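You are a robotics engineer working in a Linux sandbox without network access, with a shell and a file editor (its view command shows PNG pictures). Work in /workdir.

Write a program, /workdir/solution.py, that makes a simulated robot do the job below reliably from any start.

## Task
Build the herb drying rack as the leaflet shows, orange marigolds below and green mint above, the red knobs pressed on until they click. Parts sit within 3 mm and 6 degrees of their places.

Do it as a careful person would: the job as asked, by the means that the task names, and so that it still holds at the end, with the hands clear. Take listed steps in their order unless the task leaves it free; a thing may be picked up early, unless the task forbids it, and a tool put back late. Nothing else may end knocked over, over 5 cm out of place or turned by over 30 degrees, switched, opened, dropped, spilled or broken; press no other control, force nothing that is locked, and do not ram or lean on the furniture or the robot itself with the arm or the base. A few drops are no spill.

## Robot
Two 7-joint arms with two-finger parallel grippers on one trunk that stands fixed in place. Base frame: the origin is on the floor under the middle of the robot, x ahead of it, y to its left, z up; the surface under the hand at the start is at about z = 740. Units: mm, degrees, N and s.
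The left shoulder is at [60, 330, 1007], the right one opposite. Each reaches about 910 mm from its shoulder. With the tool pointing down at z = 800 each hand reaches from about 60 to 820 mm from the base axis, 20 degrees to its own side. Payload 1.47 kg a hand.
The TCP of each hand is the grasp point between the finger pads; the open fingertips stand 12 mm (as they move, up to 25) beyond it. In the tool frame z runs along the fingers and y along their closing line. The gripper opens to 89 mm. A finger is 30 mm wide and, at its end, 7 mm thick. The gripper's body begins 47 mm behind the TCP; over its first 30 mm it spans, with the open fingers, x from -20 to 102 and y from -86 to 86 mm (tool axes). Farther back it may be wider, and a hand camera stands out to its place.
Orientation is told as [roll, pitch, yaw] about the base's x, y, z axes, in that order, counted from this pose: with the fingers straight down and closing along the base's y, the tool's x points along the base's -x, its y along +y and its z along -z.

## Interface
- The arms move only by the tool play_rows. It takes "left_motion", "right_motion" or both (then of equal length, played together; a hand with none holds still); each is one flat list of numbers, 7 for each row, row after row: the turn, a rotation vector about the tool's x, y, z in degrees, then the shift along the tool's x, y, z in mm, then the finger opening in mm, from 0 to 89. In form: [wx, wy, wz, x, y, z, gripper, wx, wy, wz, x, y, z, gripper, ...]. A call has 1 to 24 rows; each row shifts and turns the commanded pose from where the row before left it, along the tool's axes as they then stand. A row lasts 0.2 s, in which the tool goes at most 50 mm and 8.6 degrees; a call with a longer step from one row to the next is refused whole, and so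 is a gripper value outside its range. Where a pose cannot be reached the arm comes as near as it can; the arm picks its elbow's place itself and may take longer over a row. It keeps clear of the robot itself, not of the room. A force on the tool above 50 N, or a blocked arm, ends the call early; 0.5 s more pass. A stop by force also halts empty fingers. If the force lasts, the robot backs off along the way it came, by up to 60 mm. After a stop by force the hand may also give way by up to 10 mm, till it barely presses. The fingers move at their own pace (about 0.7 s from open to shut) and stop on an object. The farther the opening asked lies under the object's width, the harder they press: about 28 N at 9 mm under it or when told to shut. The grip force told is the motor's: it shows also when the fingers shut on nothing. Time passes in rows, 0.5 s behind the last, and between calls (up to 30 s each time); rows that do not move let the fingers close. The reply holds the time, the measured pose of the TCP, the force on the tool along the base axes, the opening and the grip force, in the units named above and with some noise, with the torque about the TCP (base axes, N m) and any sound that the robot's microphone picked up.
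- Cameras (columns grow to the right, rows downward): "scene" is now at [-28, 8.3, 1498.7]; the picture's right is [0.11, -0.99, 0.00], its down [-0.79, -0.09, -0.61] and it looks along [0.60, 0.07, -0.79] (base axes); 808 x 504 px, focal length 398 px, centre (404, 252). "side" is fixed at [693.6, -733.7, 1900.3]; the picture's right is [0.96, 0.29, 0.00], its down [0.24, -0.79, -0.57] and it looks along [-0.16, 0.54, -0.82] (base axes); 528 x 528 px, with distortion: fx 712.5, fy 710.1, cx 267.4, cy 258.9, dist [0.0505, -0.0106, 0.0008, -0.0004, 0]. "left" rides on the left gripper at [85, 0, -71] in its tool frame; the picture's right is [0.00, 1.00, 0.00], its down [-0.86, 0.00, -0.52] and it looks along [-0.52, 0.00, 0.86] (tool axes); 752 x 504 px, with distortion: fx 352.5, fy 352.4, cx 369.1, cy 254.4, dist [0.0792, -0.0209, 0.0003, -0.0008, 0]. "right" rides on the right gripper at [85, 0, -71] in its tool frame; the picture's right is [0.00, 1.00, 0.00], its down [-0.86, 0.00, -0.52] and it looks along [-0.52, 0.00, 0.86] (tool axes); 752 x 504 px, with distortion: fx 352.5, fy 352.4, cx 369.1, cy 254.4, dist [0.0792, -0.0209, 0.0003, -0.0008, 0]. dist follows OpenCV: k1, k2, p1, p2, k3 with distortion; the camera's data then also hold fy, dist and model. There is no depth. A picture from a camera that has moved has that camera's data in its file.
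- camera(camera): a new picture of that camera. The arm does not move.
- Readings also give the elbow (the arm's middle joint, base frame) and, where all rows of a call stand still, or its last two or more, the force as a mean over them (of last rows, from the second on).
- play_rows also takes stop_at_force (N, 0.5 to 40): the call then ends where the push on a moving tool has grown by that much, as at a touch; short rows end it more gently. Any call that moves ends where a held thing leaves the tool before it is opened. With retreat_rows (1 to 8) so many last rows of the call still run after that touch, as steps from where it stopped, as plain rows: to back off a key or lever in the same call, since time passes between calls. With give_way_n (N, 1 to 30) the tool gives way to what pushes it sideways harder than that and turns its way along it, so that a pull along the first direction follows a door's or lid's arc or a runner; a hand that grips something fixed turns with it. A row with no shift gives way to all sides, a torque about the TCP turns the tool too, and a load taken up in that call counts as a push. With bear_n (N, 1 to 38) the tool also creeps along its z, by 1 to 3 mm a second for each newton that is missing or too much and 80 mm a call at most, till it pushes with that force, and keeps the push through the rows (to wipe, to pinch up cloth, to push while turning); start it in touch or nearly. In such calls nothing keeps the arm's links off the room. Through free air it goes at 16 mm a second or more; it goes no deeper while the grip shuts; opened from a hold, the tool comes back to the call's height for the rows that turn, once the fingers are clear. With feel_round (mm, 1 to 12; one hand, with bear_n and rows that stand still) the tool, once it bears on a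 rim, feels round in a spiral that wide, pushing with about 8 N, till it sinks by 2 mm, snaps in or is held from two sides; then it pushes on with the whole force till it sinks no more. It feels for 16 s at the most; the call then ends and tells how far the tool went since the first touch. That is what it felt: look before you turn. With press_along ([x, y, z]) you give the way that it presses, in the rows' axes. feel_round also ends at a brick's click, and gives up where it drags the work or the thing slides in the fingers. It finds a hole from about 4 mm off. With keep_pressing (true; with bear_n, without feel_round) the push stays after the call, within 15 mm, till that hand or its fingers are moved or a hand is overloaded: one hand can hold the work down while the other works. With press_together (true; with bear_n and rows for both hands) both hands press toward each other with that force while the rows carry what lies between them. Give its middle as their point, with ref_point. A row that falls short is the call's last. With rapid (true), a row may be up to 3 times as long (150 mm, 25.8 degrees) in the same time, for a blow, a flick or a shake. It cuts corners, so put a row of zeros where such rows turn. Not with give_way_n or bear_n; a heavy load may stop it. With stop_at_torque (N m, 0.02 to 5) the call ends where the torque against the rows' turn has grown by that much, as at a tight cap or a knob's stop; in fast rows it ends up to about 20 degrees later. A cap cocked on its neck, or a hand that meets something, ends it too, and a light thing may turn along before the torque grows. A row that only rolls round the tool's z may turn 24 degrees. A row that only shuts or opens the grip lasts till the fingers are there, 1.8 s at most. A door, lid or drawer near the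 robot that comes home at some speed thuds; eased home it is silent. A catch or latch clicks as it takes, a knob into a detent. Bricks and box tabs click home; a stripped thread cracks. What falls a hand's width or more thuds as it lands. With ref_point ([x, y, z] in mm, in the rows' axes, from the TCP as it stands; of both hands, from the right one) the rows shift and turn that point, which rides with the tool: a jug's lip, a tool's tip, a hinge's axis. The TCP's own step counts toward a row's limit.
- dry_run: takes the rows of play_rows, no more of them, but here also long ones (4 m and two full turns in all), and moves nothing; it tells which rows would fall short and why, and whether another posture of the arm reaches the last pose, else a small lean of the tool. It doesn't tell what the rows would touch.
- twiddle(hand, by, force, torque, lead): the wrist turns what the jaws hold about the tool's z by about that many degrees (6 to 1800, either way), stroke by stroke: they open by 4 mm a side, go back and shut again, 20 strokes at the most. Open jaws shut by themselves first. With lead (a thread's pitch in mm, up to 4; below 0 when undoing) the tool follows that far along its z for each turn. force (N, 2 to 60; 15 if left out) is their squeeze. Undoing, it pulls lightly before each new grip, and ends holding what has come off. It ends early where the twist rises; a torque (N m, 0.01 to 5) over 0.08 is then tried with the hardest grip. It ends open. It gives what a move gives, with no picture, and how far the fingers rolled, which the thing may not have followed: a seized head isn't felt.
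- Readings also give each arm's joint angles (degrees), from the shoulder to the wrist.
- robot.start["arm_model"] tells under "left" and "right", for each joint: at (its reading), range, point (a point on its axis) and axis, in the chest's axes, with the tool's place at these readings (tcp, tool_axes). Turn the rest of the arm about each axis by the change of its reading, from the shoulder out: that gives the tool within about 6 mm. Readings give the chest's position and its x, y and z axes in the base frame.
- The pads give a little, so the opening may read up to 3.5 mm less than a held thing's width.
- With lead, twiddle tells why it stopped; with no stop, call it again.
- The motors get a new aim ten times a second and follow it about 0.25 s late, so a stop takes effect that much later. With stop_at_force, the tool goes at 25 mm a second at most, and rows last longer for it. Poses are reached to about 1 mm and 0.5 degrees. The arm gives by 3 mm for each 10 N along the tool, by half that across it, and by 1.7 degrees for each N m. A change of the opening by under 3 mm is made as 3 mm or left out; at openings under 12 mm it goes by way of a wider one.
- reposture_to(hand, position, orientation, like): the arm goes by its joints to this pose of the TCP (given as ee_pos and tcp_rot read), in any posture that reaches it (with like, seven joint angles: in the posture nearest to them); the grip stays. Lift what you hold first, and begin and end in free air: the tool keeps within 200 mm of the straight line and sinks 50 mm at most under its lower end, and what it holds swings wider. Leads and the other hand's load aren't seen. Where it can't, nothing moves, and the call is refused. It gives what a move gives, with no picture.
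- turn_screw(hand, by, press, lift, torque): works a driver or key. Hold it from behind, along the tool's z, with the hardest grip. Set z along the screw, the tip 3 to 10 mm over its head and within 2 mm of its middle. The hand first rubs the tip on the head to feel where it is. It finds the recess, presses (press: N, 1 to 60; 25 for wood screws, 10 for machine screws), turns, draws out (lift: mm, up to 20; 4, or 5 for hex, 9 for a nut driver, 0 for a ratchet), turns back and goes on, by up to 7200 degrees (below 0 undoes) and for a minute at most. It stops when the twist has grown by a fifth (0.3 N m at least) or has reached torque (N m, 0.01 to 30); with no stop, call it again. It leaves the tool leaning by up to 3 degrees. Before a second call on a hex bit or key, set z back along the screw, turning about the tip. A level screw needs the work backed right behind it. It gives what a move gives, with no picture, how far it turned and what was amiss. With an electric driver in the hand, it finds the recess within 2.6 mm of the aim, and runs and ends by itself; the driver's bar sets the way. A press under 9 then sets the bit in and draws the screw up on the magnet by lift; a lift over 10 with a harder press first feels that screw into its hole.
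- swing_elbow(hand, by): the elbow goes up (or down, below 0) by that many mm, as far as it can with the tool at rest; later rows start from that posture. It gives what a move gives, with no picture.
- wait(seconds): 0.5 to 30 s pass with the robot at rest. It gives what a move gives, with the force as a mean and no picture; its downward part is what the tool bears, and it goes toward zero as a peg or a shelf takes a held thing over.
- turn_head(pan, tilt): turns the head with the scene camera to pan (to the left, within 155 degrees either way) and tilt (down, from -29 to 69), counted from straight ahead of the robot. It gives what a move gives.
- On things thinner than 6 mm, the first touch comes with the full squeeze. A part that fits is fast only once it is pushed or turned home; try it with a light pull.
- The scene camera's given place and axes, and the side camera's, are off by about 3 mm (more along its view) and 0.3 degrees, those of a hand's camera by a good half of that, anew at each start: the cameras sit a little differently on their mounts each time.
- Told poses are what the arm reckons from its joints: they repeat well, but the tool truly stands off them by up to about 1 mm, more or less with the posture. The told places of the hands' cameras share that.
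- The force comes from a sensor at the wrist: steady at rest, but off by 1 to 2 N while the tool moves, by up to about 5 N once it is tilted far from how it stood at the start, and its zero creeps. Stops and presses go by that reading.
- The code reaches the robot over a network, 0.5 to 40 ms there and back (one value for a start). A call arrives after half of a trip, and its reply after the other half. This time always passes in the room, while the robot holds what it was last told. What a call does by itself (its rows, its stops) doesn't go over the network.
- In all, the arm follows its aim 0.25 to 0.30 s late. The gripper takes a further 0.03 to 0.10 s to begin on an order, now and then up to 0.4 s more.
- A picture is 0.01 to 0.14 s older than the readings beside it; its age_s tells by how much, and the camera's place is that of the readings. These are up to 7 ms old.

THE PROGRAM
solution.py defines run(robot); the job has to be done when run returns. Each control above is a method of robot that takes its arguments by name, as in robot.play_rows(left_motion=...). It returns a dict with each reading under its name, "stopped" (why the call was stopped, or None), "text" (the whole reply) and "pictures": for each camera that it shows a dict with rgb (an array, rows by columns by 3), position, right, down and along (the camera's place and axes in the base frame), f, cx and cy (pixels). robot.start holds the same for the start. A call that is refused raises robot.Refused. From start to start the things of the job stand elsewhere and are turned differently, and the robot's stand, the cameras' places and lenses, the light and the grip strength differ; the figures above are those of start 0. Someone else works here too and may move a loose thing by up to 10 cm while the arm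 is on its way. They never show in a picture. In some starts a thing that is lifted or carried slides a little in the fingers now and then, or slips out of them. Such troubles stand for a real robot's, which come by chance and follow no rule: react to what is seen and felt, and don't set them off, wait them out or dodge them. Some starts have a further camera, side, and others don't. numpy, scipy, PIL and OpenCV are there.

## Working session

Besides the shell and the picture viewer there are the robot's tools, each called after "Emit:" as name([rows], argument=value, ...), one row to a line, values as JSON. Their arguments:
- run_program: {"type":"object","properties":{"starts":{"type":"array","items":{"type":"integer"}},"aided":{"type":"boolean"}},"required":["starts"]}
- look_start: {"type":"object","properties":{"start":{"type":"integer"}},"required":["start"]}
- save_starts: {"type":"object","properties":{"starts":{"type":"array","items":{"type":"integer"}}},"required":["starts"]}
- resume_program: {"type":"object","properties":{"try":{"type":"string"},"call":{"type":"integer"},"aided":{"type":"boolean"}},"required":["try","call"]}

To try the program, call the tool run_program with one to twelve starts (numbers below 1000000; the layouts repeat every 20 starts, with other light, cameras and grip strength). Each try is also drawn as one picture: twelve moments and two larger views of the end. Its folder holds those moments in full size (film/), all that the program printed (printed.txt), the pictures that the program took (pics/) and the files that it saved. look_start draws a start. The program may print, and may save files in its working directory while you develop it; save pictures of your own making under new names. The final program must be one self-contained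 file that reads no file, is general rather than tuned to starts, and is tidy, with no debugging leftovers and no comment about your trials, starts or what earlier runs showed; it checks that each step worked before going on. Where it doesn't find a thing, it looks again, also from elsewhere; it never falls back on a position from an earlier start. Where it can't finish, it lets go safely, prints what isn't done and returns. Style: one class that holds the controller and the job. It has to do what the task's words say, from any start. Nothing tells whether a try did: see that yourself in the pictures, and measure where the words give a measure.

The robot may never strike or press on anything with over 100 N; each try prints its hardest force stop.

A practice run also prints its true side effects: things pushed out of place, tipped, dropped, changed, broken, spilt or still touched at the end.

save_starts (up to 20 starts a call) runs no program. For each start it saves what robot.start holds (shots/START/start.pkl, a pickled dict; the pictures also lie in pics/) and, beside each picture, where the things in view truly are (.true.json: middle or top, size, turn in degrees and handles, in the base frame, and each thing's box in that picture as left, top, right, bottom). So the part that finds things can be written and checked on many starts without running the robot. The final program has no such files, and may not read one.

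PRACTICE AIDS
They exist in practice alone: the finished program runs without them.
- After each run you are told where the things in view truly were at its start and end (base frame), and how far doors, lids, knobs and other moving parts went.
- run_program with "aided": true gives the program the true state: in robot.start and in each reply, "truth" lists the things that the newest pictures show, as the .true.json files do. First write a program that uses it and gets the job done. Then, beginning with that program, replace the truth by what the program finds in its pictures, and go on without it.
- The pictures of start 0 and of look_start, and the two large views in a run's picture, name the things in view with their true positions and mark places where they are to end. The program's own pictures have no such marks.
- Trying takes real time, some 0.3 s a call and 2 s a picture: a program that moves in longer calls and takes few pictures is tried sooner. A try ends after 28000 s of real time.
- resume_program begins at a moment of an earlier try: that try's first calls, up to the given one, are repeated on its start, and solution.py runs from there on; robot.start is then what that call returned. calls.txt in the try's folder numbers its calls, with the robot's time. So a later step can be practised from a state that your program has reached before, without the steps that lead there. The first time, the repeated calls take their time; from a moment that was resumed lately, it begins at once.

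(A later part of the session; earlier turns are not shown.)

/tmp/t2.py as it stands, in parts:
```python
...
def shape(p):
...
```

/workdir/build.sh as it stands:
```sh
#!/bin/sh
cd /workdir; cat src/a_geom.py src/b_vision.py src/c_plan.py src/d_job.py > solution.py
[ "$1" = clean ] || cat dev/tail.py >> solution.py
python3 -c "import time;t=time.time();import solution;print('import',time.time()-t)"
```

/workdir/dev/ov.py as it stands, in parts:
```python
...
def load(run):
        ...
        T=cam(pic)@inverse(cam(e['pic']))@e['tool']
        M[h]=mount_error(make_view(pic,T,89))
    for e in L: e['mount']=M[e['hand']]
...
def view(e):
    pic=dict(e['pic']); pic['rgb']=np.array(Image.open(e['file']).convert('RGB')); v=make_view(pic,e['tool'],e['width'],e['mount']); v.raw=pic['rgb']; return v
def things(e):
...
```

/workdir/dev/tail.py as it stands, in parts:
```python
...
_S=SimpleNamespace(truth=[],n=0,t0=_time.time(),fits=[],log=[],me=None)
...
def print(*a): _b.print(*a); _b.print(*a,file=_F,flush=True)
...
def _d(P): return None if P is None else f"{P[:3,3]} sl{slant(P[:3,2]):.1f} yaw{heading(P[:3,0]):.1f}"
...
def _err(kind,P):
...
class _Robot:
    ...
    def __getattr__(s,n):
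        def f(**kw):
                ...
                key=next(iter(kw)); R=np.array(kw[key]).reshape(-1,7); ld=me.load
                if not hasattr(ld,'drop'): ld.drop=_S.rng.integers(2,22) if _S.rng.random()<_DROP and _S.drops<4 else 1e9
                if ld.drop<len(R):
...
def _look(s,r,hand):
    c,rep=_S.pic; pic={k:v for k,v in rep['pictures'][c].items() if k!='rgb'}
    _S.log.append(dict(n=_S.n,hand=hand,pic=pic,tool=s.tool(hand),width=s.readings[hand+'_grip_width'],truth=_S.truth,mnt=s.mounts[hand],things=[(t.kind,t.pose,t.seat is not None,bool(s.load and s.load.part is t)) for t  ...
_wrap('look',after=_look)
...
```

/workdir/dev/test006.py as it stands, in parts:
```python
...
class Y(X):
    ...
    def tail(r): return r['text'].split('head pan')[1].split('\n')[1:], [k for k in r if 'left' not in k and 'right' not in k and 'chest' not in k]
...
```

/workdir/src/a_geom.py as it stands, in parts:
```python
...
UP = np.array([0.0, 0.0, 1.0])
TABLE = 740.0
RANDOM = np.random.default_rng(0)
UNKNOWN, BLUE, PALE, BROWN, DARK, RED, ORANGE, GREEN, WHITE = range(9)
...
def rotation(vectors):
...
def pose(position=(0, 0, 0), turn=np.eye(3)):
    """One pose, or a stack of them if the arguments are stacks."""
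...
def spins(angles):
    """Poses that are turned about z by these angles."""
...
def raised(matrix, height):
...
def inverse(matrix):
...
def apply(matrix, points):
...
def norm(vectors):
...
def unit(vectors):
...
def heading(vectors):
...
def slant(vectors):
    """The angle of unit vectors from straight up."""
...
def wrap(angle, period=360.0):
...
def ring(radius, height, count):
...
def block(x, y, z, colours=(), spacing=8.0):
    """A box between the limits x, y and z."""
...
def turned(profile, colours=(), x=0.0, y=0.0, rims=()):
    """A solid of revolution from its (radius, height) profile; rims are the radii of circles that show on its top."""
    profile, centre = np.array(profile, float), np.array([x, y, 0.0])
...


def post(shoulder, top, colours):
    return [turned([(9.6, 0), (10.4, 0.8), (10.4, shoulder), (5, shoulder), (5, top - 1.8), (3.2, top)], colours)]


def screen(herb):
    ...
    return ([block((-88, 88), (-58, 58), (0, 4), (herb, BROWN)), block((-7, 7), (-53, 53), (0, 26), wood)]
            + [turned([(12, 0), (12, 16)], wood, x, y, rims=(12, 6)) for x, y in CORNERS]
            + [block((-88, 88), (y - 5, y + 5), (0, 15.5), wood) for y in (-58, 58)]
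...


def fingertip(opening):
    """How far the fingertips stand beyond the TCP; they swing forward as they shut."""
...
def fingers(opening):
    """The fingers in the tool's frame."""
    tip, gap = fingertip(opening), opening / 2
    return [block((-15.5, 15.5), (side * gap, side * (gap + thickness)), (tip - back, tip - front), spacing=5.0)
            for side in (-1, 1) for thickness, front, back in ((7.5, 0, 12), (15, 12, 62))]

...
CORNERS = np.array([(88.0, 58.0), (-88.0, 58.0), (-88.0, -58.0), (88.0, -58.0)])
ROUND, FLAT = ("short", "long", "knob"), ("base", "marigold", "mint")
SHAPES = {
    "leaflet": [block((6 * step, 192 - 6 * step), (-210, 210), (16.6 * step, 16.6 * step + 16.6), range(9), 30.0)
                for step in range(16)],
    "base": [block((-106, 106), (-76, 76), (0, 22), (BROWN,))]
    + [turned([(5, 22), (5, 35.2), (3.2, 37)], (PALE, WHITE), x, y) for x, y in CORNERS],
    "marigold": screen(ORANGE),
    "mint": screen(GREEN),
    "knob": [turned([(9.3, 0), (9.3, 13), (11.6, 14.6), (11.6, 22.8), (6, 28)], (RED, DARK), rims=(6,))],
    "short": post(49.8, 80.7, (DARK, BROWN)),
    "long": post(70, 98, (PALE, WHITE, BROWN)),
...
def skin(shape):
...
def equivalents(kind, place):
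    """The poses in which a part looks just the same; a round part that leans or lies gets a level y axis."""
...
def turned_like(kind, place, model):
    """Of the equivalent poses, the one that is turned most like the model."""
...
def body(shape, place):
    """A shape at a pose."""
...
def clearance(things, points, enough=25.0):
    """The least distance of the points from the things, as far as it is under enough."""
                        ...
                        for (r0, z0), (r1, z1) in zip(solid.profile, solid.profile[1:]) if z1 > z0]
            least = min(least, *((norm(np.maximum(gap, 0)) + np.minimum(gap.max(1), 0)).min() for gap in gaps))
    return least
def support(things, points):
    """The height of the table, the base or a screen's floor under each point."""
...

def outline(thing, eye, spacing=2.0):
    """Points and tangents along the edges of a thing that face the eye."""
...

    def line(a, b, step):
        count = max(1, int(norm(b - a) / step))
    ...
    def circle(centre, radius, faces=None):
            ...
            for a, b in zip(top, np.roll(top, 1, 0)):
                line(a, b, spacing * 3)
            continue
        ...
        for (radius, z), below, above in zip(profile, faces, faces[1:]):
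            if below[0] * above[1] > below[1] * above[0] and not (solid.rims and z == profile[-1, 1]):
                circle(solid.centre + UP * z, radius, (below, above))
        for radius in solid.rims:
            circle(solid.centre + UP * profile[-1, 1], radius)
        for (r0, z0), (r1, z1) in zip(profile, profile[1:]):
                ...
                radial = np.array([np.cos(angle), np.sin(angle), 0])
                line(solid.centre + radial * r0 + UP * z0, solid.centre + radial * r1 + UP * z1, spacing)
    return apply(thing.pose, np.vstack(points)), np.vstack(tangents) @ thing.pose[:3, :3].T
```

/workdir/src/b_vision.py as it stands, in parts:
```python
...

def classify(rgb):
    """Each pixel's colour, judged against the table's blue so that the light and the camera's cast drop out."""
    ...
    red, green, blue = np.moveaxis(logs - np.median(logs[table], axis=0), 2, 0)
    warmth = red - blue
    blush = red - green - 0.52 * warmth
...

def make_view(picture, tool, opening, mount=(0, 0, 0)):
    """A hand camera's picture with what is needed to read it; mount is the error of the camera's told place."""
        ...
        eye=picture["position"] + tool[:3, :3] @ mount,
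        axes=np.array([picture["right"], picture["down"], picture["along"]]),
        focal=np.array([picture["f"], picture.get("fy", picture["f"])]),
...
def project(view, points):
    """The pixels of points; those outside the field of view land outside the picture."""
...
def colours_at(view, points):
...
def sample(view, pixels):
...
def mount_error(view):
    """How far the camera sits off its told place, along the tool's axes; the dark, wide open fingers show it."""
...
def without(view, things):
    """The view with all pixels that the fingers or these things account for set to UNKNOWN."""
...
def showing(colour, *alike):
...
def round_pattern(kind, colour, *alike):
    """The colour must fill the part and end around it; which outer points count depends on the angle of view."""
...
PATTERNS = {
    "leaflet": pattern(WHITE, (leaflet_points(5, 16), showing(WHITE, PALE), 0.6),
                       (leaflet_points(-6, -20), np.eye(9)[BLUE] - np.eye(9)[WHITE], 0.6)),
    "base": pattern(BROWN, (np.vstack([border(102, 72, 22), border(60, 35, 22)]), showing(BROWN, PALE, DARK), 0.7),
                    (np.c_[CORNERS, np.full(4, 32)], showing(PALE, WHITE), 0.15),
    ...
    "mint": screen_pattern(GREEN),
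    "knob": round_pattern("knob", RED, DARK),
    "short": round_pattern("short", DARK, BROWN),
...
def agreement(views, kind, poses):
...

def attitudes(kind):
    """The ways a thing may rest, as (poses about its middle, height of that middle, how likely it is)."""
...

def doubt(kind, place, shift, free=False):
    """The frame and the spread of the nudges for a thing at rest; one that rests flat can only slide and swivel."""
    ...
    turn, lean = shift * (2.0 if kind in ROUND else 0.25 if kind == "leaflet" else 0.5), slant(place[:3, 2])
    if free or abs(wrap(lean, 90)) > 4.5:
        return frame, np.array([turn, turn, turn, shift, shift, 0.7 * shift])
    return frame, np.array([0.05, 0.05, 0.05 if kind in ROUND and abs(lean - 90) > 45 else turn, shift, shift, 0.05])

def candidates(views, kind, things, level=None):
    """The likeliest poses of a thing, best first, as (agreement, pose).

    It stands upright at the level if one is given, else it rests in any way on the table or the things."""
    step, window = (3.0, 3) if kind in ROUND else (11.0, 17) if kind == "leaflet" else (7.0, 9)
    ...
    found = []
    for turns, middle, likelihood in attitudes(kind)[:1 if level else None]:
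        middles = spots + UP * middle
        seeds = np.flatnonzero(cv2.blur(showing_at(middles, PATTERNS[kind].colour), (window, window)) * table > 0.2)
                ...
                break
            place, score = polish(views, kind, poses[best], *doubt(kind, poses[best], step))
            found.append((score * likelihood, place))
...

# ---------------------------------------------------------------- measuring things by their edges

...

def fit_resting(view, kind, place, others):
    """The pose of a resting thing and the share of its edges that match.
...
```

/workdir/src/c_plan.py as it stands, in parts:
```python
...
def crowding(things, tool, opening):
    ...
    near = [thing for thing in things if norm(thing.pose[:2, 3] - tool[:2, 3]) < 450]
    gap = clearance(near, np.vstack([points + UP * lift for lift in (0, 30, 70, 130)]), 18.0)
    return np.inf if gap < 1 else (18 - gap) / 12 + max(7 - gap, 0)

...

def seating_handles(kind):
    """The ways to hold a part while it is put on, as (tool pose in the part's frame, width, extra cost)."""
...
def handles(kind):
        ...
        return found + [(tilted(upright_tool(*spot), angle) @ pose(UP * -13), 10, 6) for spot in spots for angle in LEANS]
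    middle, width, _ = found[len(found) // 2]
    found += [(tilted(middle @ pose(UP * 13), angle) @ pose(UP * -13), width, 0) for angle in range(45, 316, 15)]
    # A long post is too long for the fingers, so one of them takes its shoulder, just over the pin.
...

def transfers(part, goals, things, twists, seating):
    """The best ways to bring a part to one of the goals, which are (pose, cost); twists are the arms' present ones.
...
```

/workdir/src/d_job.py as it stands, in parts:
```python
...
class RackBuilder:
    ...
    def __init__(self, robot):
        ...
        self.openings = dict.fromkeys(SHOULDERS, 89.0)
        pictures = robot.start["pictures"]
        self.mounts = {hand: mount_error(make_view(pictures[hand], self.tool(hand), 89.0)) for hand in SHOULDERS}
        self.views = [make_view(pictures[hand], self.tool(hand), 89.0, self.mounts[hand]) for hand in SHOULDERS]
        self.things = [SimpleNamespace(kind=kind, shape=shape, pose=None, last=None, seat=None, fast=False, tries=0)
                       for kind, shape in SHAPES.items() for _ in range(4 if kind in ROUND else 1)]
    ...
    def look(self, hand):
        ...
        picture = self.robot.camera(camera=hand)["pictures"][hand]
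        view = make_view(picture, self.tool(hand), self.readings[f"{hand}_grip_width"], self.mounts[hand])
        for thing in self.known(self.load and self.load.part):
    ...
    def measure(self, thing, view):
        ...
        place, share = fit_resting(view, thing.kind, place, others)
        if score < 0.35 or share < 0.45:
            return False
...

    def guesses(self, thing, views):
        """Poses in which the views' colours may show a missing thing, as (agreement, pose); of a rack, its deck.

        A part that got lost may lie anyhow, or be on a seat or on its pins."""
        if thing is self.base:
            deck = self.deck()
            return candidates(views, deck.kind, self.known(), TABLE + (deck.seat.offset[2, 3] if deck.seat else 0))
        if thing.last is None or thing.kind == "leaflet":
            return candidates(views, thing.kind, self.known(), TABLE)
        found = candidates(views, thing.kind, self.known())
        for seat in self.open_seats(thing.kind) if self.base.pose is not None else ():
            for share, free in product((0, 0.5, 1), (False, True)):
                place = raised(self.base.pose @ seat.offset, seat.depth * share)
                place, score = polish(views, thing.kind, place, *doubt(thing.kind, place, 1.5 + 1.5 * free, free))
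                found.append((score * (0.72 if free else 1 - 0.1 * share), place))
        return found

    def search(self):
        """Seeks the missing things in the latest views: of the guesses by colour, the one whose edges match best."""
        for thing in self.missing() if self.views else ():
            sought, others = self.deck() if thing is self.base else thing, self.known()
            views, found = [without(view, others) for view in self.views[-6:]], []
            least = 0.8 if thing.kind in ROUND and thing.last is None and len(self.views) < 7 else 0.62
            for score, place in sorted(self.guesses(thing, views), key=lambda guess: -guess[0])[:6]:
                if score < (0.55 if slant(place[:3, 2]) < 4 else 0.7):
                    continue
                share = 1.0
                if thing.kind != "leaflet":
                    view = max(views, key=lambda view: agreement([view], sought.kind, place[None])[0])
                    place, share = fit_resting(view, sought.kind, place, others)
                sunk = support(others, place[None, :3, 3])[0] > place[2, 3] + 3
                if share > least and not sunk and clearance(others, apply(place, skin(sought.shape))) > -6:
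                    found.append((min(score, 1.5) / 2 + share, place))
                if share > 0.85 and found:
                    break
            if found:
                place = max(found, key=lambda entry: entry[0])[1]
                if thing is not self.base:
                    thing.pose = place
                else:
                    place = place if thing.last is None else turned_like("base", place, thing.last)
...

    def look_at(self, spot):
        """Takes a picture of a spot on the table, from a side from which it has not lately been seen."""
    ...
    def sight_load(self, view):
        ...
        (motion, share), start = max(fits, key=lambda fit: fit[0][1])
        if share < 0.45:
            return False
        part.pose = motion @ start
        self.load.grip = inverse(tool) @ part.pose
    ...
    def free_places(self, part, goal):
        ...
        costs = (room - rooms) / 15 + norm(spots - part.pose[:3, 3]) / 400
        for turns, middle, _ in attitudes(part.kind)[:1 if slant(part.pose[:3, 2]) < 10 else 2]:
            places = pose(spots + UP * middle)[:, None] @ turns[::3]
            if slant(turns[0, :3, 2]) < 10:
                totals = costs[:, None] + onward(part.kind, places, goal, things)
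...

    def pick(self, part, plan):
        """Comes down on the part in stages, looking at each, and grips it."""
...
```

```bash
cd /workdir; cp -r src src_v2; python3 - <<'E'
def sub(f,*pairs):
    s=open(f).read()
    for a,b in pairs:
        assert s.count(a)==1,(f,a,s.count(a))
        s=s.replace(a,b)
    open(f,'w').write(s)
def between(f,a,b):
    s=open(f).read(); i=s.index(a); return s[i:s.index(b,i)]
A,B,C,D=['src/'+n for n in('a_geom.py','b_vision.py','c_plan.py','d_job.py')]
sub(A,
 ('rims are the radii of circles that show on its top."""','rims are the circles that show on its ends."""'),
 ('''    return [turned([(9.6, 0), (10.4, 0.8), (10.4, shoulder), (5, shoulder), (5, top - 1.8), (3.2, top)], colours)]''',
  '''    return [turned([(9.6, 0), (10.4, 0.8), (10.4, shoulder), (5, shoulder), (5, top - 1.8), (3.2, top)], colours)]'''),
 ('rims=(12, 6))','rims=[(12, 16), (6, 16)])'),
 ('''(11.6, 22.8), (6, 28)], (RED, DARK), rims=(6,))],''','''(11.6, 22.8), (6, 28)], (RED, DARK),
                    rims=[(6, 28), (9.3, 0), (5.3, 0)])],'''),
 ('''and not (solid.rims and z == profile[-1, 1]):''','''and (radius, z) not in solid.rims:'''),
 ('''        for radius in solid.rims:
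            circle(solid.centre + UP * profile[-1, 1], radius)''','''        for radius, z in solid.rims:
            circle(solid.centre + UP * z, radius)'''),
 ('''    def line(a, b, step):''','''    def straight(a, b, step):'''),
 ('''                line(a, b, spacing * 3)''','''                straight(a, b, spacing * 3)'''),
 ('''                line(solid.centre + radial * r0''','''                straight(solid.centre + radial * r0'''),
)
sub(B,
 (between(B,'def classify(rgb)','    warmth = red'),'''def table_colour(rgb, usual=None):
    """The logarithm of the table's blue; where hardly any table shows, the camera's usual one."""
    logs = np.log(rgb + 6.0)
    blueness = np.where((logs[..., 2] - logs[..., 1] > -0.08) & (rgb[..., 1] > 40), logs[..., 2] - logs[..., 0], -9)
    table = blueness >= (np.percentile(blueness, 95) - 0.13 if usual is None else usual[2] - usual[0] - 0.08)
    return np.median(logs[table], axis=0) if table.mean() > 0.03 else usual


def classify(rgb, usual):
    """Each pixel's colour, judged against the table's blue so that the light and the camera's cast drop out."""
    red, green, blue = np.moveaxis(np.log(rgb + 6) - table_colour(rgb, usual), 2, 0)
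'''),
 (between(B,'def make_view(','        axes=np.array'),'''def make_view(picture, tool, opening, mount=(0, 0, 0), blue=None):
    """A hand camera's picture, made ready to read; mount is the error of its told place, blue its usual table colour."""
    rgb = cv2.GaussianBlur(picture["rgb"].astype(np.float32), (0, 0), 0.7)
    return SimpleNamespace(
        rgb=rgb, colours=classify(rgb, blue), fingers=body(fingers(opening), tool),
        eye=picture["position"] + tool[:3, :3] @ mount,
'''),
 (between(B,'def attitudes(kind)','def doubt('),'''def middle(kind):
    return UP * {"knob": 14.0, "short": 25.0, "long": 35.0}.get(kind, 15.0)


def resting_leans(kind):
    """The slants at which a thing can rest on a level top."""
    return {"knob": (0, 82, 140, 180), "short": (0, 90), "long": (0, 90)}.get(kind, (0,))


def attitudes(kind):
    """For each resting lean, upright first: the poses about the thing's middle, and the height of that middle."""
    ways = []
    for lean in resting_leans(kind):
        angles = np.arange(0, 360, 15 if lean % 180 else 360) if kind in ROUND else np.arange(0, 180, 6)
        angles = np.arange(-24, 25, 3) if kind == "leaflet" else angles
        turns = spins(angles) @ pose(turn=rotation((0, lean, 0))) @ pose(-middle(kind))
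        ways.append((turns, -apply(turns[0], skin(SHAPES[kind]))[:, 2].min()))
    return ways


'''),
 ('''    if free or abs(wrap(lean, 90)) > 4.5:''','''    if free or np.abs(np.array(resting_leans(kind)) - lean).min() > 4.5:'''),
 ('''0.05 if kind in ROUND and abs(lean - 90) > 45 else turn''','''0.05 if kind in ROUND and abs(lean - 90) > 85 else turn'''),
 ('''    """The likeliest poses of a thing, best first, as (agreement, pose).

    It stands upright at the level if one is given, else it rests in any way on the table or the things."""''',
  '''    """Likely poses of a thing that stands at the level or, without one, rests in any way on the table or the things."""'''),
 ('''    for turns, middle, likelihood in attitudes(kind)[:1 if level else None]:
        middles = spots + UP * middle''','''    for turns, rise in attitudes(kind)[:1 if level else None]:
        middles = spots + UP * rise'''),
 (between(B,'            place, score = polish(views, kind, poses[best]','# ---------------------------------------------------------------- measuring'),
 '''            found.append(polish(views, kind, poses[best], *doubt(kind, poses[best], step))[0])
            scores[norm(middles[seeds] - middles[seeds[best]]) < 6 * step] = -np.inf
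    return found


def tumbled(views, kind, near):
    """Likely poses of a thing that has fallen from near a point, and may lean on other things at any angle."""
    model = PATTERNS[kind]
    spots = (*near[:2], TABLE + 105) + RANDOM.uniform(-1, 1, (400000, 3)) * (250, 250, 100)
    votes = sum(showing(model.colour)[colours_at(view, spots)] for view in views)
    if votes.max() < 1:
        return []
    spots = RANDOM.choice(spots[votes >= 0.6 * votes.max()], 30000)
    turns = Rotation.random(len(spots), RANDOM).as_matrix()
    if kind not in ROUND:
        turns = rotation(RANDOM.normal(0, 25, spots.shape) * (1, 1, 0)) @ spins(RANDOM.uniform(0, 180, len(spots)))[:, :3, :3]
    anchors = model.points[model.votes.argmax(1) == model.colour]
    poses = pose(spots, turns) @ pose(-RANDOM.choice(anchors, len(spots)))
    scores, found = agreement(views, kind, poses), []
    for place in poses[np.argsort(-scores)[:10]]:
        for shift in (9, 4) if kind in ROUND else (18, 7):
            place, _ = polish(views, kind, place, *doubt(kind, place, shift, free=True))
        found.append(place)
    return found

'''),
)
sub(C,('''    middle, width, _ = found[len(found) // 2]
    found += [(tilted(middle @''','''    straight, width, _ = found[len(found) // 2]
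    found += [(tilted(straight @'''))
sub(D,
 (between(D,'        pictures = robot.start["pictures"]','        self.things = ['),'''        self.cameras, self.views = {}, []
        for hand in SHOULDERS:
            picture = robot.start["pictures"][hand]
            view = make_view(picture, self.tool(hand), 89.0)
            self.cameras[hand] = {"mount": mount_error(view), "blue": table_colour(view.rgb)}
            self.views.append(make_view(picture, self.tool(hand), 89.0, **self.cameras[hand]))
'''),
 ('self.readings[f"{hand}_grip_width"], self.mounts[hand])','self.readings[f"{hand}_grip_width"], **self.cameras[hand])'),
 ('if score < 0.35 or share < 0.45:','if score < 0.35 or share < 0.62:'),
 ('''        if share < 0.45:
            return False
        part.pose = motion @ start''','''        if share < (0.6 if part.kind in ROUND else 0.5):
            return False
        part.pose = motion @ start'''),
 ('for turns, middle, _ in attitudes(part.kind)','for turns, rise in attitudes(part.kind)'),
 ('places = pose(spots + UP * middle)','places = pose(spots + UP * rise)'),
 (between(D,'    def guesses(self','    def look_at('),'''    def guesses(self, thing, views):
        """Poses in which the views' colours may show a missing thing, as (pose, handicap); of a rack, its deck.

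        A part that got lost may lie anyhow, or be on a seat."""
        kind, others = thing.kind, self.known()
        if thing is self.base:
            deck = self.deck()
            places = candidates(views, deck.kind, others, TABLE + (deck.seat.offset[2, 3] if deck.seat else 0))
            return [(place, 0) for place in places + [deck.last] * (deck.last is not None)]
        if thing.last is None or kind == "leaflet":
            return [(place, 0) for place in candidates(views, kind, others, TABLE)]
        places = candidates(views, kind, others)
        if kind == "knob" and places:
            # Its colours tell where a knob is, but hardly how it rests.
            spot = apply(places[agreement(views, kind, np.array(places)).argmax()], middle(kind))
            spot[2] = support(others, spot[None])[0]
            places += [pose(spot + UP * rise) @ turn for turns, rise in attitudes(kind) for turn in turns[::2]]
        if self.base.pose is not None:
            places += [raised(self.base.pose @ seat.offset, seat.depth * share)
                       for seat in self.open_seats(kind) for share in (0, 0.5, 1)]
        return [(place, 0) for place in places] + [(place, 0.12) for place in tumbled(views, kind, thing.last[:3, 3])]

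    def recognise(self, kind, guesses, views, least):
        """The guess whose colours and edges match best, with at least that share of its edges; else None."""
        others, judged, found = self.known(), [], []
        for place, handicap in guesses:
            scores = [agreement([view], kind, place[None])[0] for view in views]
            if sum(scores) > 0.4 and max(scores) > 0.35:
                view = views[np.argmax(scores)]
                _, share = refine(view, [body(SHAPES[kind], place)], others, *doubt(kind, place, 2.5), np.zeros(6), (6, 3))
                judged.append((share + np.mean(scores) / 2 - handicap, place, view, handicap))
        for _, place, view, handicap in sorted(judged, key=lambda entry: -entry[0])[:4]:
            place, share = (place, 1.0) if kind == "leaflet" else fit_resting(view, kind, place, others)
            scores = [agreement([view], kind, place[None])[0] for view in views]
            if share > least + handicap and sum(scores) > 0.5 and rests(others, kind, place):
                found.append((share + np.mean(scores) / 2 - handicap, place))
        return max(found, key=lambda entry: entry[0])[1] if found else None

    def search(self):
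        """Seeks the missing things in the latest views."""
        for thing in self.missing() if self.views else ():
            sought = self.deck() if thing is self.base else thing
            views = [without(view, self.known()) for view in self.views[-6:]]
            least = 0.8 if thing.kind in ROUND and thing.last is None and len(self.views) < 7 else 0.64
            place = self.recognise(sought.kind, self.guesses(thing, views), views, least)
            if place is not None and thing is self.base:
                place = place if thing.last is None else turned_like("base", place, thing.last)
                self.put_rack(place, sought.seat.offset if sought.seat else np.eye(4))
            elif thing is not self.base:
                thing.pose = place

'''),
)
sub(A,('''def outline(thing''','''def fits_in(things, kind, place):
    """Is there room for a thing at this pose, over the table and the things?"""
    points = apply(place, skin(SHAPES[kind]))
    return (points[:, 2] > support(things, points) - 4).all() and clearance(things, points) > -6


def outline(thing'''))
E
grep -n "rests(" src/*.py
```

```text
src/d_job.py:244:            if share > least + handicap and sum(scores) > 0.5 and rests(others, kind, place):
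```

```bash
cd /workdir; cat > dev/ed.py <<'E'
def sub(f,*pairs):
    s=open(f).read()
    for a,b in pairs:
        assert s.count(a)==1,(f,a,s.count(a))
        s=s.replace(a,b)
    open(f,'w').write(s)
def between(f,a,b):
    s=open(f).read(); i=s.index(a); return s[i:s.index(b,i)]
A,B,C,D=['/workdir/src/'+n for n in('a_geom.py','b_vision.py','c_plan.py','d_job.py')]
T='/workdir/dev/tail.py'
E
python3 - <<'E'
import sys; sys.path[:0]=['dev']
from ed import *
sub(A,(between(A,'def fits_in','def outline(thing'),'''def gap(things, kind, place):
    """How far a thing at this pose is from touching the table or the things; negative if it sinks into them."""
    points = apply(place, skin(SHAPES[kind]))
    lower = [thing for thing in things if thing.pose[2, 3] < points[:, 2].max()]
    return min(clearance(things, points), 2 * (points[:, 2] - support(lower, points)).min())


'''),
("""            least = min(least, *((norm(np.maximum(gap, 0)) + np.minimum(gap.max(1), 0)).min() for gap in gaps))""",
 """            least = min(least, *((norm(np.maximum(out, 0)) + np.minimum(out.max(1), 0)).min() for out in gaps))"""))
sub(C,('''    gap = clearance(near, np.vstack([points + UP * lift for lift in (0, 30, 70, 130)]), 18.0)
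    return np.inf if gap < 1 else (18 - gap) / 12 + max(7 - gap, 0)''','''    room = clearance(near, np.vstack([points + UP * lift for lift in (0, 30, 70, 130)]), 18.0)
    return np.inf if room < 1 else (18 - room) / 12 + max(7 - room, 0)'''))
sub(A,('''    tip, gap = fingertip(opening), opening / 2
    return [block((-15.5, 15.5), (side * gap, side * (gap + thickness))''','''    tip, pad = fingertip(opening), opening / 2
    return [block((-15.5, 15.5), (side * pad, side * (pad + thickness))'''))
sub(D,('and rests(others, kind, place):','and gap(others, kind, place) > -6.5:'),
('''        return [(place, 0) for place in places] + [(place, 0.12) for place in tumbled(views, kind, thing.last[:3, 3])]''',
'''        leaning = [place for place in tumbled(views, kind, thing.last[:3, 3]) if gap(others, kind, place) < 15]
        return [(place, 0) for place in places] + [(place, 0.1) for place in leaning]'''))
sub(T,("mnt=s.mounts[hand]","mnt=s.cameras[hand]"))
s=open('dev/ov.py').read()
s=s.replace("M[h]=mount_error(make_view(pic,T,89))","v0=make_view(pic,T,89); M[h]=dict(mount=mount_error(v0),blue=table_colour(v0.rgb))").replace("e['width'],e['mount'])","e['width'],**e['mount'])")
open('dev/ov.py','w').write(s)
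E
cat > dev/t_lost.py <<'E'
import sys,time,re,os; sys.path[:0]=['.','dev']
from ov import *
np.set_printoptions(precision=1,suppress=True)
def cases(run):
    for l in open(f'runs/{run}/log.txt'):
        m=re.match(r'\[\d+s r\d+ p(\d+)\] LOSE (\w+) \[([^\]]*)\]',l)
        if m and m[2]!='base': yield int(m[1]),m[2],np.array(m[3].split(),float)
def builder(e):
    b=object.__new__(RackBuilder); b.load=None
    b.things=[SimpleNamespace(kind=k,shape=SHAPES[k],pose=P,last=None,seat=None,fast=False,tries=0) for k,P,s,h in e['things']]
    b.base=next(t for t in b.things if t.kind=='base')
    b.seats=[SimpleNamespace(kind=kind,offset=pose((x,y,level)),depth=depth) for kind,(level,depth) in STEPS.items() for x,y in (CORNERS if kind in ROUND else [(0,0)])]
    for t,(k,P,s,h) in zip(b.things,e['things']):
        if s: t.seat=min(b.seats,key=lambda q:norm((b.base.pose@q.offset-P)[:3,3])) if P is not None else True
    return b
if __name__=='__main__':
  S._p=lambda *a:None
  for run in sys.argv[1:]:
    run,*only=run.split(':')
    L=load(run)
    for p,kind,last in cases(run):
        if only and str(p) not in only or p+1 not in L: continue
        b=builder(L[p+1]); th=next((t for t in b.things if t.kind==kind and t.pose is None),None)
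        if th is None or b.base.pose is None: continue
        th.last=pose(last); b.missing=lambda:[th]*(th.pose is None); b.views=[]; t0=time.time()
        for n in range(p+1,p+5):
            if n not in L or not any(k==kind and P is None for k,P,s,h in L[n]['things']) and n>p+2: break
            b.views.append(view(L[n])); S._S.truth=L[n]['truth']; b.search()
            if th.pose is not None: break
        print(run,p,kind,'views',len(b.views),S._d(th.pose),th.pose is not None and S._err(kind,th.pose),S._S.fits,f'{time.time()-t0:.0f}s',flush=True)
E
./build.sh; (python3 dev/t_lost.py 016_start40 016_start42 016_start43 016_start45 > /tmp/a.txt 2>&1 & python3 dev/t_lost.py 016_start44 016_start46 016_start47 > /tmp/b.txt 2>&1; wait); cat /tmp/a.txt /tmp/b.txt
```

```text
import 0.6241424083709717
Traceback (most recent call last):
  File "/workdir/dev/t_lost.py", line 30, in <module>
    print(run,p,kind,'views',len(b.views),S._d(th.pose),th.pose is not None and S._err(kind,th.pose),S._S.fits,f'{time.time()-t0:.0f}s',flush=True)
    ~~~~~^^^^^^^^^^^^^^^^^^^^^^^^^^^^^^^^^^^^^^^^^^^^^^^^^^^^^^^^^^^^^^^^^^^^^^^^^^^^^^^^^^^^^^^^^^^^^^^^^^^^^^^^^^^^^^^^^^^^^^^^^^^^^^^^^^^^^^^^^^
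TypeError: print() got an unexpected keyword argument 'flush'
Traceback (most recent call last):
  File "/workdir/dev/t_lost.py", line 30, in <module>
    print(run,p,kind,'views',len(b.views),S._d(th.pose),th.pose is not None and S._err(kind,th.pose),S._S.fits,f'{time.time()-t0:.0f}s',flush=True)
    ~~~~~^^^^^^^^^^^^^^^^^^^^^^^^^^^^^^^^^^^^^^^^^^^^^^^^^^^^^^^^^^^^^^^^^^^^^^^^^^^^^^^^^^^^^^^^^^^^^^^^^^^^^^^^^^^^^^^^^^^^^^^^^^^^^^^^^^^^^^^^^^
TypeError: print() got an unexpected keyword argument 'flush'
```

```bash
cd /workdir; sed -i 's/,flush=True)$/)/' dev/t_lost.py; (python3 dev/t_lost.py 016_start40 016_start42 016_start43 016_start45 > /tmp/a.txt 2>&1 & python3 dev/t_lost.py 016_start44 016_start46 016_start47 > /tmp/b.txt 2>&1; wait); cat /tmp/a.txt /tmp/b.txt | cut -c1-220
```

```text
016_start40 2 short views 1 [469.8 228.3 750.4] sl90.0 yaw133.0 ERR[-1.2 -1.  -0.6] tt90 [0.77, 0.69, 0.7, 0.73] 4s
016_start40 21 short views 1 [462.8 225.6 750.4] sl90.0 yaw-68.5 ERR[-0.1  0.7 -0.6] tt90 [0.95, 0.81, 0.7, 0.72] 3s
016_start42 51 mint views 1 [529.3 -69.  759.3] sl10.8 yaw170.4 ERR[0.4 0.7 2.1] tt11 dyaw-0.6 [0.96, 0.69, 0.69, 0.74] 5s
016_start42 54 knob views 4 None False [] 3s
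016_start42 77 knob views 1 [395.5 252.2 740. ] sl0.0 yaw0.0 ERR[-0.5  0.2  0. ] tt0 [0.94, 0.94, 0.86, 0.75] 2s
016_start43 20 short views 2 [361.7 335.6 750.4] sl90.0 yaw-59.4 ERR[-1.5  1.  -0.6] tt90 [0.92, 0.95, 0.93, 0.91] 5s
016_start43 50 long views 1 [449.9 383.7 740. ] sl0.0 yaw0.0 ERR[-0.1 -0.3  0. ] tt0 [1.0, 1.0, 0.41, 0.28] 3s
016_start43 64 mint views 2 [528.2  87.4 879.3] sl36.7 yaw84.6 ERR[-1.2  0.6 -0.3] tt37 dyaw-0.4 [0.87, 0.96, 0.91, 0.72] 10s
016_start45 12 short views 1 [417.6 -88.1 750.4] sl90.0 yaw35.3 ERR[-0.  -3.1 -0.6] tt90 [1.0, 0.85, 0.73, 0.79] 3s
016_start45 55 mint views 1 [611.7  18.  788. ] sl24.3 yaw69.6 ERR[ 1.1 -2.1 -2.2] tt26 dyaw-0.4 [0.92, 0.7, 0.66, 0.6] 6s
016_start44 9 short views 4 None False [0.94, 0.9, 0.89, 0.0] 10s
016_start44 30 short views 2 [ 428.6 -227.2  740. ] sl0.0 yaw0.0 ERR[ 0.6 -0.2  0.4] tt0 [0.93, 0.77, 0.86, 0.89] 3s
016_start44 59 short views 1 [377.6 -86.7 750.4] sl90.0 yaw-175.8 ERR[-1.4  0.2 -0.6] tt90 [0.98, 0.81, 0.71, 0.8] 3s
016_start44 63 short views 1 [381.3 -88.1 750.4] sl90.0 yaw-66.8 ERR[ 0.6 -0.7 -0.6] tt90 [0.99, 0.76, 0.9, 0.8] 3s
016_start46 32 marigold views 1 [482.  190.  752.1] sl8.4 yaw101.1 ERR[-1.9 -1.  -1. ] tt9 dyaw0.1 [0.95, 0.95, 0.92, 0.95] 3s
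016_start46 70 knob views 4 None False [] 3s
016_start47 34 long views 1 [431.1 -50.3 740. ] sl0.0 yaw0.0 ERR[ 2.1 -0.3 -0. ] tt0 [0.95, 0.95, 0.49, 0.46] 3s
016_start47 47 long views 1 [ 390.8 -288.7  750.4] sl90.0 yaw154.3 ERR[-1.3 -1.  -0.6] tt90 [0.93, 0.7, 0.93, 0.33] 2s
016_start47 55 long views 1 [535.5 -40.8 750.4] sl90.0 yaw-113.3 ERR[ 0.3  0.2 -0.6] tt90 [0.98, 0.67, 0.64, 0.7] 3s
016_start47 85 knob views 1 [320.4 -40.4 765.3] sl140.0 yaw-112.0 ERR[-0.2 -1.1 -0.4] tt140 [1.0, 0.73, 0.79, 0.73] 3s
016_start47 89 knob views 1 [328.1 -29.2 745.8] sl26.0 yaw50.6 ERR[-2.   1.   3.4] tt140 [0.96, 0.81, 0.8, 0.62] 3s
016_start47 93 knob views 1 [319.9 -42.1 765.3] sl140.0 yaw-114.7 ERR[-0.4 -2.9 -0.4] tt140 [0.95, 0.67, 0.65, 0.64] 3s
016_start47 97 knob views 1 [322.4 -32.3 740. ] sl0.0 yaw-0.0 ERR[-1.6 -1.3 -1. ] tt140 [0.98, 0.79, 0.69, 0.69] 2s
016_start47 109 knob views 1 [674.   86.2 749.5] sl82.0 yaw16.2 ERR[-1.7 -0.9 -0.6] tt82 [0.96, 0.78, 0.95, 0.65] 2s
```

```bash
cd /workdir; python3 - <<'E'
import sys; sys.path[:0]=['dev']
from ed import *
sub(B,('''def fit_resting(''','''def wrong_end(view, place):
    """Does the view show a knob's dark hole where the pose has its top?"""
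    facing = unit(apply(inverse(place), view.eye))[2]
    inner, outer = sample(view, project(view, apply(place, [ring(2.5, 28, 12), ring(7.5, 27, 12)])))[..., 0]
    return facing > 0.5 and np.median(inner) < 0.55 * np.median(outer)


def fit_resting('''))
sub(D,('''            if sum(scores) > 0.4 and max(scores) > 0.35:
                view = views[np.argmax(scores)]
''','''            view = views[np.argmax(scores)]
            if sum(scores) > 0.4 and max(scores) > 0.35:
'''),
('''            scores = [agreement([view], kind, place[None])[0] for view in views]
            if share > least''','''            scores = [agreement([other], kind, place[None])[0] for other in views]
            if kind == "knob" and wrong_end(view, place):
                continue
            if share > least'''))
E
./build.sh; python3 dev/t_lost.py 016_start47:85:89:93:97:109 016_start42:77 | cut -c1-200
cat > dev/t_relay.py <<'E'
import sys; sys.path[:0]=['.','dev']
from t_lost import *
run,n=sys.argv[1],int(sys.argv[2])
L=load(run); b=builder(L[n]); S._p=print
b.area=Delaunay([P[:2,3] for k,P,s,h in L[3]['things'] if P is not None and k!='leaflet'])
part=next(t for t in b.things if t.pose is not None and not t.seat and slant(t.pose[:3,2])>45 and t.pose[1,3]<100)
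print(part.kind,S._d(part.pose),part.pose[:3,2]); print([(t.kind,t.pose[:2,3].round()) for t in b.known()])
seat=b.open_seats(part.kind)[0]
for places in b.free_places(part,b.base.pose@seat.offset):
    print(len(places),[(p[:2,3],round(c,1)) for p,c in places[:8]], len({tuple(p[:2,3].round()) for p,c in places}))
    if places:
        P=transfers(part,places,b.known(part),{'left':180,'right':180},False)
        for p in P[:3]: print('  ',p.hand,round(p.cost,1),p.end[:3,3],slant(-p.pick[:3,2]),slant(-p.put[:3,2]),twist(p.hand,p.pick),twist(p.hand,p.put))
E
python3 dev/t_relay.py 016_start44 61
```

```text
import 0.6527462005615234
016_start47 85 knob views 1 [320.4 -40.4 765.3] sl140.0 yaw-112.0 ERR[-0.2 -1.1 -0.4] tt140 [1.0, 0.93, 0.8, 0.73] 2s
016_start47 89 knob views 1 [321.4 -31.  740. ] sl0.0 yaw0.0 ERR[-2.6  0.  -1. ] tt140 [0.96, 0.78, 0.72, 0.67] 2s
016_start47 93 knob views 1 [319.9 -42.1 765.3] sl140.0 yaw-114.7 ERR[-0.3 -2.9 -0.4] tt140 [0.8, 0.95, 0.77, 0.79] 2s
016_start47 97 knob views 1 [322.3 -32.4 740. ] sl0.0 yaw0.0 ERR[-1.7 -1.4 -1. ] tt140 [0.89, 0.94, 0.69, 0.72] 2s
016_start47 109 knob views 1 [674.   86.2 749.5] sl82.0 yaw16.0 ERR[-1.7 -0.9 -0.6] tt82 [0.97, 0.95, 0.79, 0.76] 2s
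016_start42 77 knob views 1 [395.6 252.2 740. ] sl0.0 yaw0.0 ERR[-0.4  0.2  0. ] tt0 [0.93, 0.95, 0.76, 0.75] 2s
short [377.4 -85.5 751. ] sl90.0 yaw-55.2 [ 0.6 -0.8  0. ]
[('leaflet', array([778., 129.])), ('base', array([552., 174.])), ('marigold', array([618., 454.])), ('mint', array([618., -88.])), ('knob', array([365.,  68.])), ('knob', array([465., 351.])), ('knob', array([368., 382.])), ('knob', array([445., 551.])), ('short', array([479.,  98.])), ('short', array([627., 273.])), ('short', array([625., 250.])), ('short', array([377., -85.])), ('long', array([447., 411.])), ('long', array([449., 469.])), ('long', array([ 450., -181.])), ('long', array([ 506., -210.]))]
83 [(array([430., -90.]), np.float64(0.1)), (array([430., -60.]), np.float64(0.1)), (array([400., -30.]), np.float64(0.2)), (array([430., -30.]), np.float64(0.2)), (array([430.,   0.]), np.float64(0.3)), (array([370., 180.]), np.float64(0.7)), (array([370., 210.]), np.float64(0.7)), (array([400., 210.]), np.float64(0.8))] 83
291 [(array([405., -90.]), np.float64(0.2)), (array([ 412.3, -107.7]), np.float64(0.2)), (array([ 430., -115.]), np.float64(0.2)), (array([ 447.7, -107.7]), np.float64(0.2)), (array([455., -90.]), np.float64(0.2)), (array([447.7, -72.3]), np.float64(0.2)), (array([430., -65.]), np.float64(0.2)), (array([412.3, -72.3]), np.float64(0.2))] 291
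   right 0.4 [412.3 -72.3 750.4] 0.0004563154575150421 0.0 272.77863311167806 283.7972231298964
   right 0.5 [430.  -65.  750.4] 0.0004563154575150421 0.0 272.77863311167806 238.58296620694085
   left 1.8 [412.3 -72.3 750.4] 15.000456315671775 15.000000000000043 177.28311140049556 184.0022364027135
```

```bash
cd /workdir; cat > /tmp/k.py <<'E'
import sys; sys.path[:0]=['.','dev']
from t_lost import *
L=load('016_start47'); ims=[]
for n in (90,98):
    b=builder(L[n]); th=next(t for t in b.things if t.kind=='knob' and t.pose is None); th.last=pose((321,-29,740)); v=view(L[n]); S._S.truth=L[n]['truth']
    views=[without(v,b.known())]; G=b.guesses(th,views); R=[]
    for P,h in G:
        sc=agreement(views,'knob',P[None])[0]
        m,sh=refine(v,[body(th.shape,P)],b.known(),*doubt('knob',P,2.5),np.zeros(6),(6,3))
        R.append((round(sh,2),round(sc,2),h,round(slant(P[:3,2])),round(heading(P[:3,2])),S._err('knob',m@P),bool(wrong_end(v,m@P)),round(agreement(views,'knob',(m@P)[None])[0],2)))
    for r in sorted(R,reverse=True)[:12]: print(*r)
    print([r[:5] for r in R if r[3]==140])
E
python3 /tmp/k.py | sed 's/np.float64//g'
```

```text
0.96 0.53 0 140 60 ERR[-1.2 -1.2 -0.4] tt140 False 0.44
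0.87 0.38 0 82 60 ERR[-1.4 -1.3 -3.6] tt140 False 0.41
0.81 0.44 0 82 90 ERR[-0.2 -1.1 -3.6] tt140 False 0.44
0.75 0.53 0 140 90 ERR[-1.3 -1.2 -0.4] tt140 False 0.44
0.7 0.44 0 140 30 ERR[-2.3 -0.9 -0.4] tt140 False 0.72
0.68 0.52 0 82 120 ERR[-0.1 -1.1 -3.6] tt140 False 0.44
0.63 0.75 0 82 178 ERR[ 2.5 -1.2 -3.6] tt140 False 0.47
0.62 0.91 0.1 164 -3 ERR[  2.9   2.8 -14.3] tt140 False 0.72
0.62 0.5 0 140 120 ERR[ 0.1 -1.  -0.4] tt140 False 0.5
0.61 0.91 0 140 13 ERR[-2.9  0.1 -0.4] tt140 False 0.84
0.61 0.49 0 82 -90 ERR[-1.5 -1.7 -3.6] tt140 False 0.49
0.61 0.47 0 82 0 ERR[ 2.8 -1.4 -3.6] tt140 False 0.18
[((0.61), (0.91), 0, 140, 13), ((0.45), (0.91), 0, 140, 0), ((0.7), (0.44), 0, 140, 30), ((0.96), (0.53), 0, 140, 60), ((0.75), (0.53), 0, 140, 90), ((0.62), (0.5), 0, 140, 120), ((0.61), (0.21), 0, 140, 150), ((0.54), (0.66), 0, 140, 180), ((0.57), (0.34), 0, 140, -150), ((0.5), (0.44), 0, 140, -120), ((0.4), (0.62), 0, 140, -90), ((0.53), (0.62), 0, 140, -60), ((0.59), (0.44), 0, 140, -30)]
0.96 0.41 0 140 90 ERR[-0.4 -2.5 -0.4] tt140 False 0.34
0.81 1.0 0.1 13 -150 ERR[ 0.8  0.1 -6.6] tt140 False 0.91
0.79 0.28 0 82 90 ERR[ 0.6 -2.8 -3.6] tt140 False 0.59
0.77 -0.06 0 82 -30 ERR[-1.7  0.4 -3.6] tt140 False 0.19
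0.73 0.27 0 82 60 ERR[-1.2 -2.2 -3.6] tt140 False 0.34
0.69 0.28 0 140 0 ERR[-2.2 -0.2 -0.4] tt140 False 0.47
0.68 0.77 0 0 0 ERR[-1.4 -1.4 -1. ] tt140 False 0.81
0.65 0.19 0 82 0 ERR[-2.3 -1.1 -3.6] tt140 False 0.19
0.64 0.91 0 0 -141 ERR[-1.4 -1.4 -1. ] tt140 False 0.81
0.64 0.74 0 82 174 ERR[ 4.  -1.1 -3.6] tt140 False 0.16
0.62 1.0 0.1 160 17 ERR[-0.9 -1.1  2.2] tt140 False 0.39
0.62 0.1 0 82 120 ERR[-1.7 -2.4 -3.6] tt140 False 0.27
[((0.47), (0.91), 0, 140, 15), ((0.69), (0.28), 0, 140, 0), ((0.57), (0.56), 0, 140, 30), ((0.54), (0.39), 0, 140, 60), ((0.96), (0.41), 0, 140, 90), ((0.46), (0.28), 0, 140, 120), ((0.48), (0.21), 0, 140, 150), ((0.44), (0.31), 0, 140, 180), ((0.47), (0.42), 0, 140, -150), ((0.51), (0.34), 0, 140, -120), ((0.48), (0.38), 0, 140, -90), ((0.46), (0.55), 0, 140, -60), ((0.55), (0.47), 0, 140, -30)]
```

```bash
cd /workdir; python3 - <<'E'
import sys; sys.path[:0]=['dev']
from ed import *
sub(B,('round_pattern("knob", RED, DARK)','round_pattern("knob", RED, DARK, BROWN, PALE, WHITE)'))
s=open(D).read(); s=s.replace("np.mean(scores) / 2 - handicap","np.mean(scores) / 3 - handicap"); open(D,'w').write(s)
sub(C,('''def transfers(''','''def raising(kind, place, things):
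    """How awkward it is to take a part that lies at this place in a way that lets it be stood up."""
    straight, width, _ = seating_handles(kind)[len(LEANS) // 2]
    tools = np.vstack([equivalents(kind, place) @ leaning(straight, angle) for angle in (-45, 45)])
    tools = off_floor(tools, width, TABLE)
    best = choices(tools, np.minimum(*(strain(hand, tools) for hand in SHOULDERS)), things, opening_for(width), 1)
    return best[0][0] if best else np.inf


def transfers('''),
('''def seating_handles(''','''def leaning(tool, angle):
    """The tool pose, leaning by the angle about the point where its fingers hold."""
    return tilted(tool @ pose(UP * 13), angle) @ pose(UP * -13)


def seating_handles('''),
('''    found += [(tilted(straight @ pose(UP * 13), angle) @ pose(UP * -13), width, 0) for angle in range(45, 316, 15)]''',
 '''    found += [(leaning(straight, angle), width, 0) for angle in range(45, 316, 15)]'''))
sub(D,(between(D,'            if slant(turns[0, :3, 2]) < 10:','    def pick('),'''            upright = slant(turns[0, :3, 2]) < 10
            totals = costs[:, None] + (onward(part.kind, places, goal, things) if upright else np.zeros(places.shape[:2]))
            best = sorted(zip(places.reshape(-1, 4, 4), totals.ravel()), key=lambda entry: entry[1])[:300]
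            best = [(place, cost + (0 if upright else raising(part.kind, place, things))) for place, cost in best]
            yield [(place, cost) for place, cost in best
                   if np.isfinite(cost) and clearance(things, apply(place, shape)) > 12]

'''))
E
./build.sh; python3 dev/t_lost.py 016_start47:85:89:93:97:109 016_start42:77 | cut -c1-200; time python3 dev/t_relay.py 016_start44 61 | sed 's/np.float64//g;s/array//g' | tail -5
```

```text
import 0.7506217956542969
016_start47 85 knob views 1 [320.4 -40.4 765.3] sl140.0 yaw-112.0 ERR[-0.2 -1.1 -0.4] tt140 [1.0, 0.8, 0.73, 0.73] 4s
016_start47 89 knob views 1 [319.1 -40.5 765.3] sl140.0 yaw-113.8 ERR[-1.2 -1.2 -0.4] tt140 [0.96, 0.94, 0.85, 0.93] 2s
016_start47 93 knob views 1 [319.9 -42.1 765.3] sl140.0 yaw-114.6 ERR[-0.4 -2.9 -0.4] tt140 [0.95, 0.85, 0.88, 0.72] 2s
016_start47 97 knob views 1 [320.1 -41.9 765.3] sl140.0 yaw-114.3 ERR[-0.2 -2.7 -0.4] tt140 [0.97, 0.88, 0.86, 0.7] 2s
016_start47 109 knob views 1 [673.9  86.3 749.5] sl82.0 yaw15.9 ERR[-1.7 -0.9 -0.6] tt82 [0.95, 0.8, 0.86, 0.95] 2s
016_start42 77 knob views 1 [395.6 252.2 740. ] sl0.0 yaw-0.0 ERR[-0.4  0.2 -0. ] tt0 [0.94, 0.93, 0.93, 0.76] 2s
83 [(([430., -90.]), (0.1)), (([430., -60.]), (0.1)), (([400., -30.]), (0.2)), (([430., -30.]), (0.2)), (([430.,   0.]), (0.3)), (([370., 180.]), (0.7)), (([370., 210.]), (0.7)), (([400., 210.]), (0.8))] 83
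184 [(([405., -90.]), (3.9)), (([ 412.3, -107.7]), (2.6)), (([ 430., -115.]), (2.6)), (([ 447.7, -107.7]), (2.6)), (([455., -90.]), (2.6)), (([405., -60.]), (3.8)), (([412.3, -77.7]), (2.6)), (([430., -85.]), (5.4))] 184
   right 2.9 [412.3 -12.3 750.4] 0.0004563154575150421 0.0 272.77863311167806 277.6337681811485
   right 3.0 [412.3  17.7 750.4] 0.0004563154575150421 0.0 272.77863311167806 274.88276187716093
   left 4.4 [412.3 -12.3 750.4] 15.000456315671775 15.000000000000043 177.28311140049556 179.1248322212249
real	0m8.007s
user	0m8.198s
sys	0m0.091s
```

```bash
cd /workdir; sed -i 's/_S.rng.integers(2,22) if _S.rng.random()<_DROP and _S.drops<4/_S.rng.integers(2,16) if _S.rng.random()<_DROP*{"short":0.4,"long":0.6,"knob":1.2}.get(ld.part.kind,1.5) and _S.drops<4/' dev/tail.py; ./build.sh; python3 dev/t_search.py 11 6
```

```text
import 0.43253231048583984
11 found 11 missing ['knob', 'knob', 'short', 'short', 'long'] bad [('short', np.float64(4.4), array([289., 163., 780.]))] 13.5
6 found 16 missing [] bad [('leaflet', 999, array([922.,  50., 873.])), ('marigold', np.float64(5.3), array([827., 455., 753.]))] 14.1
```

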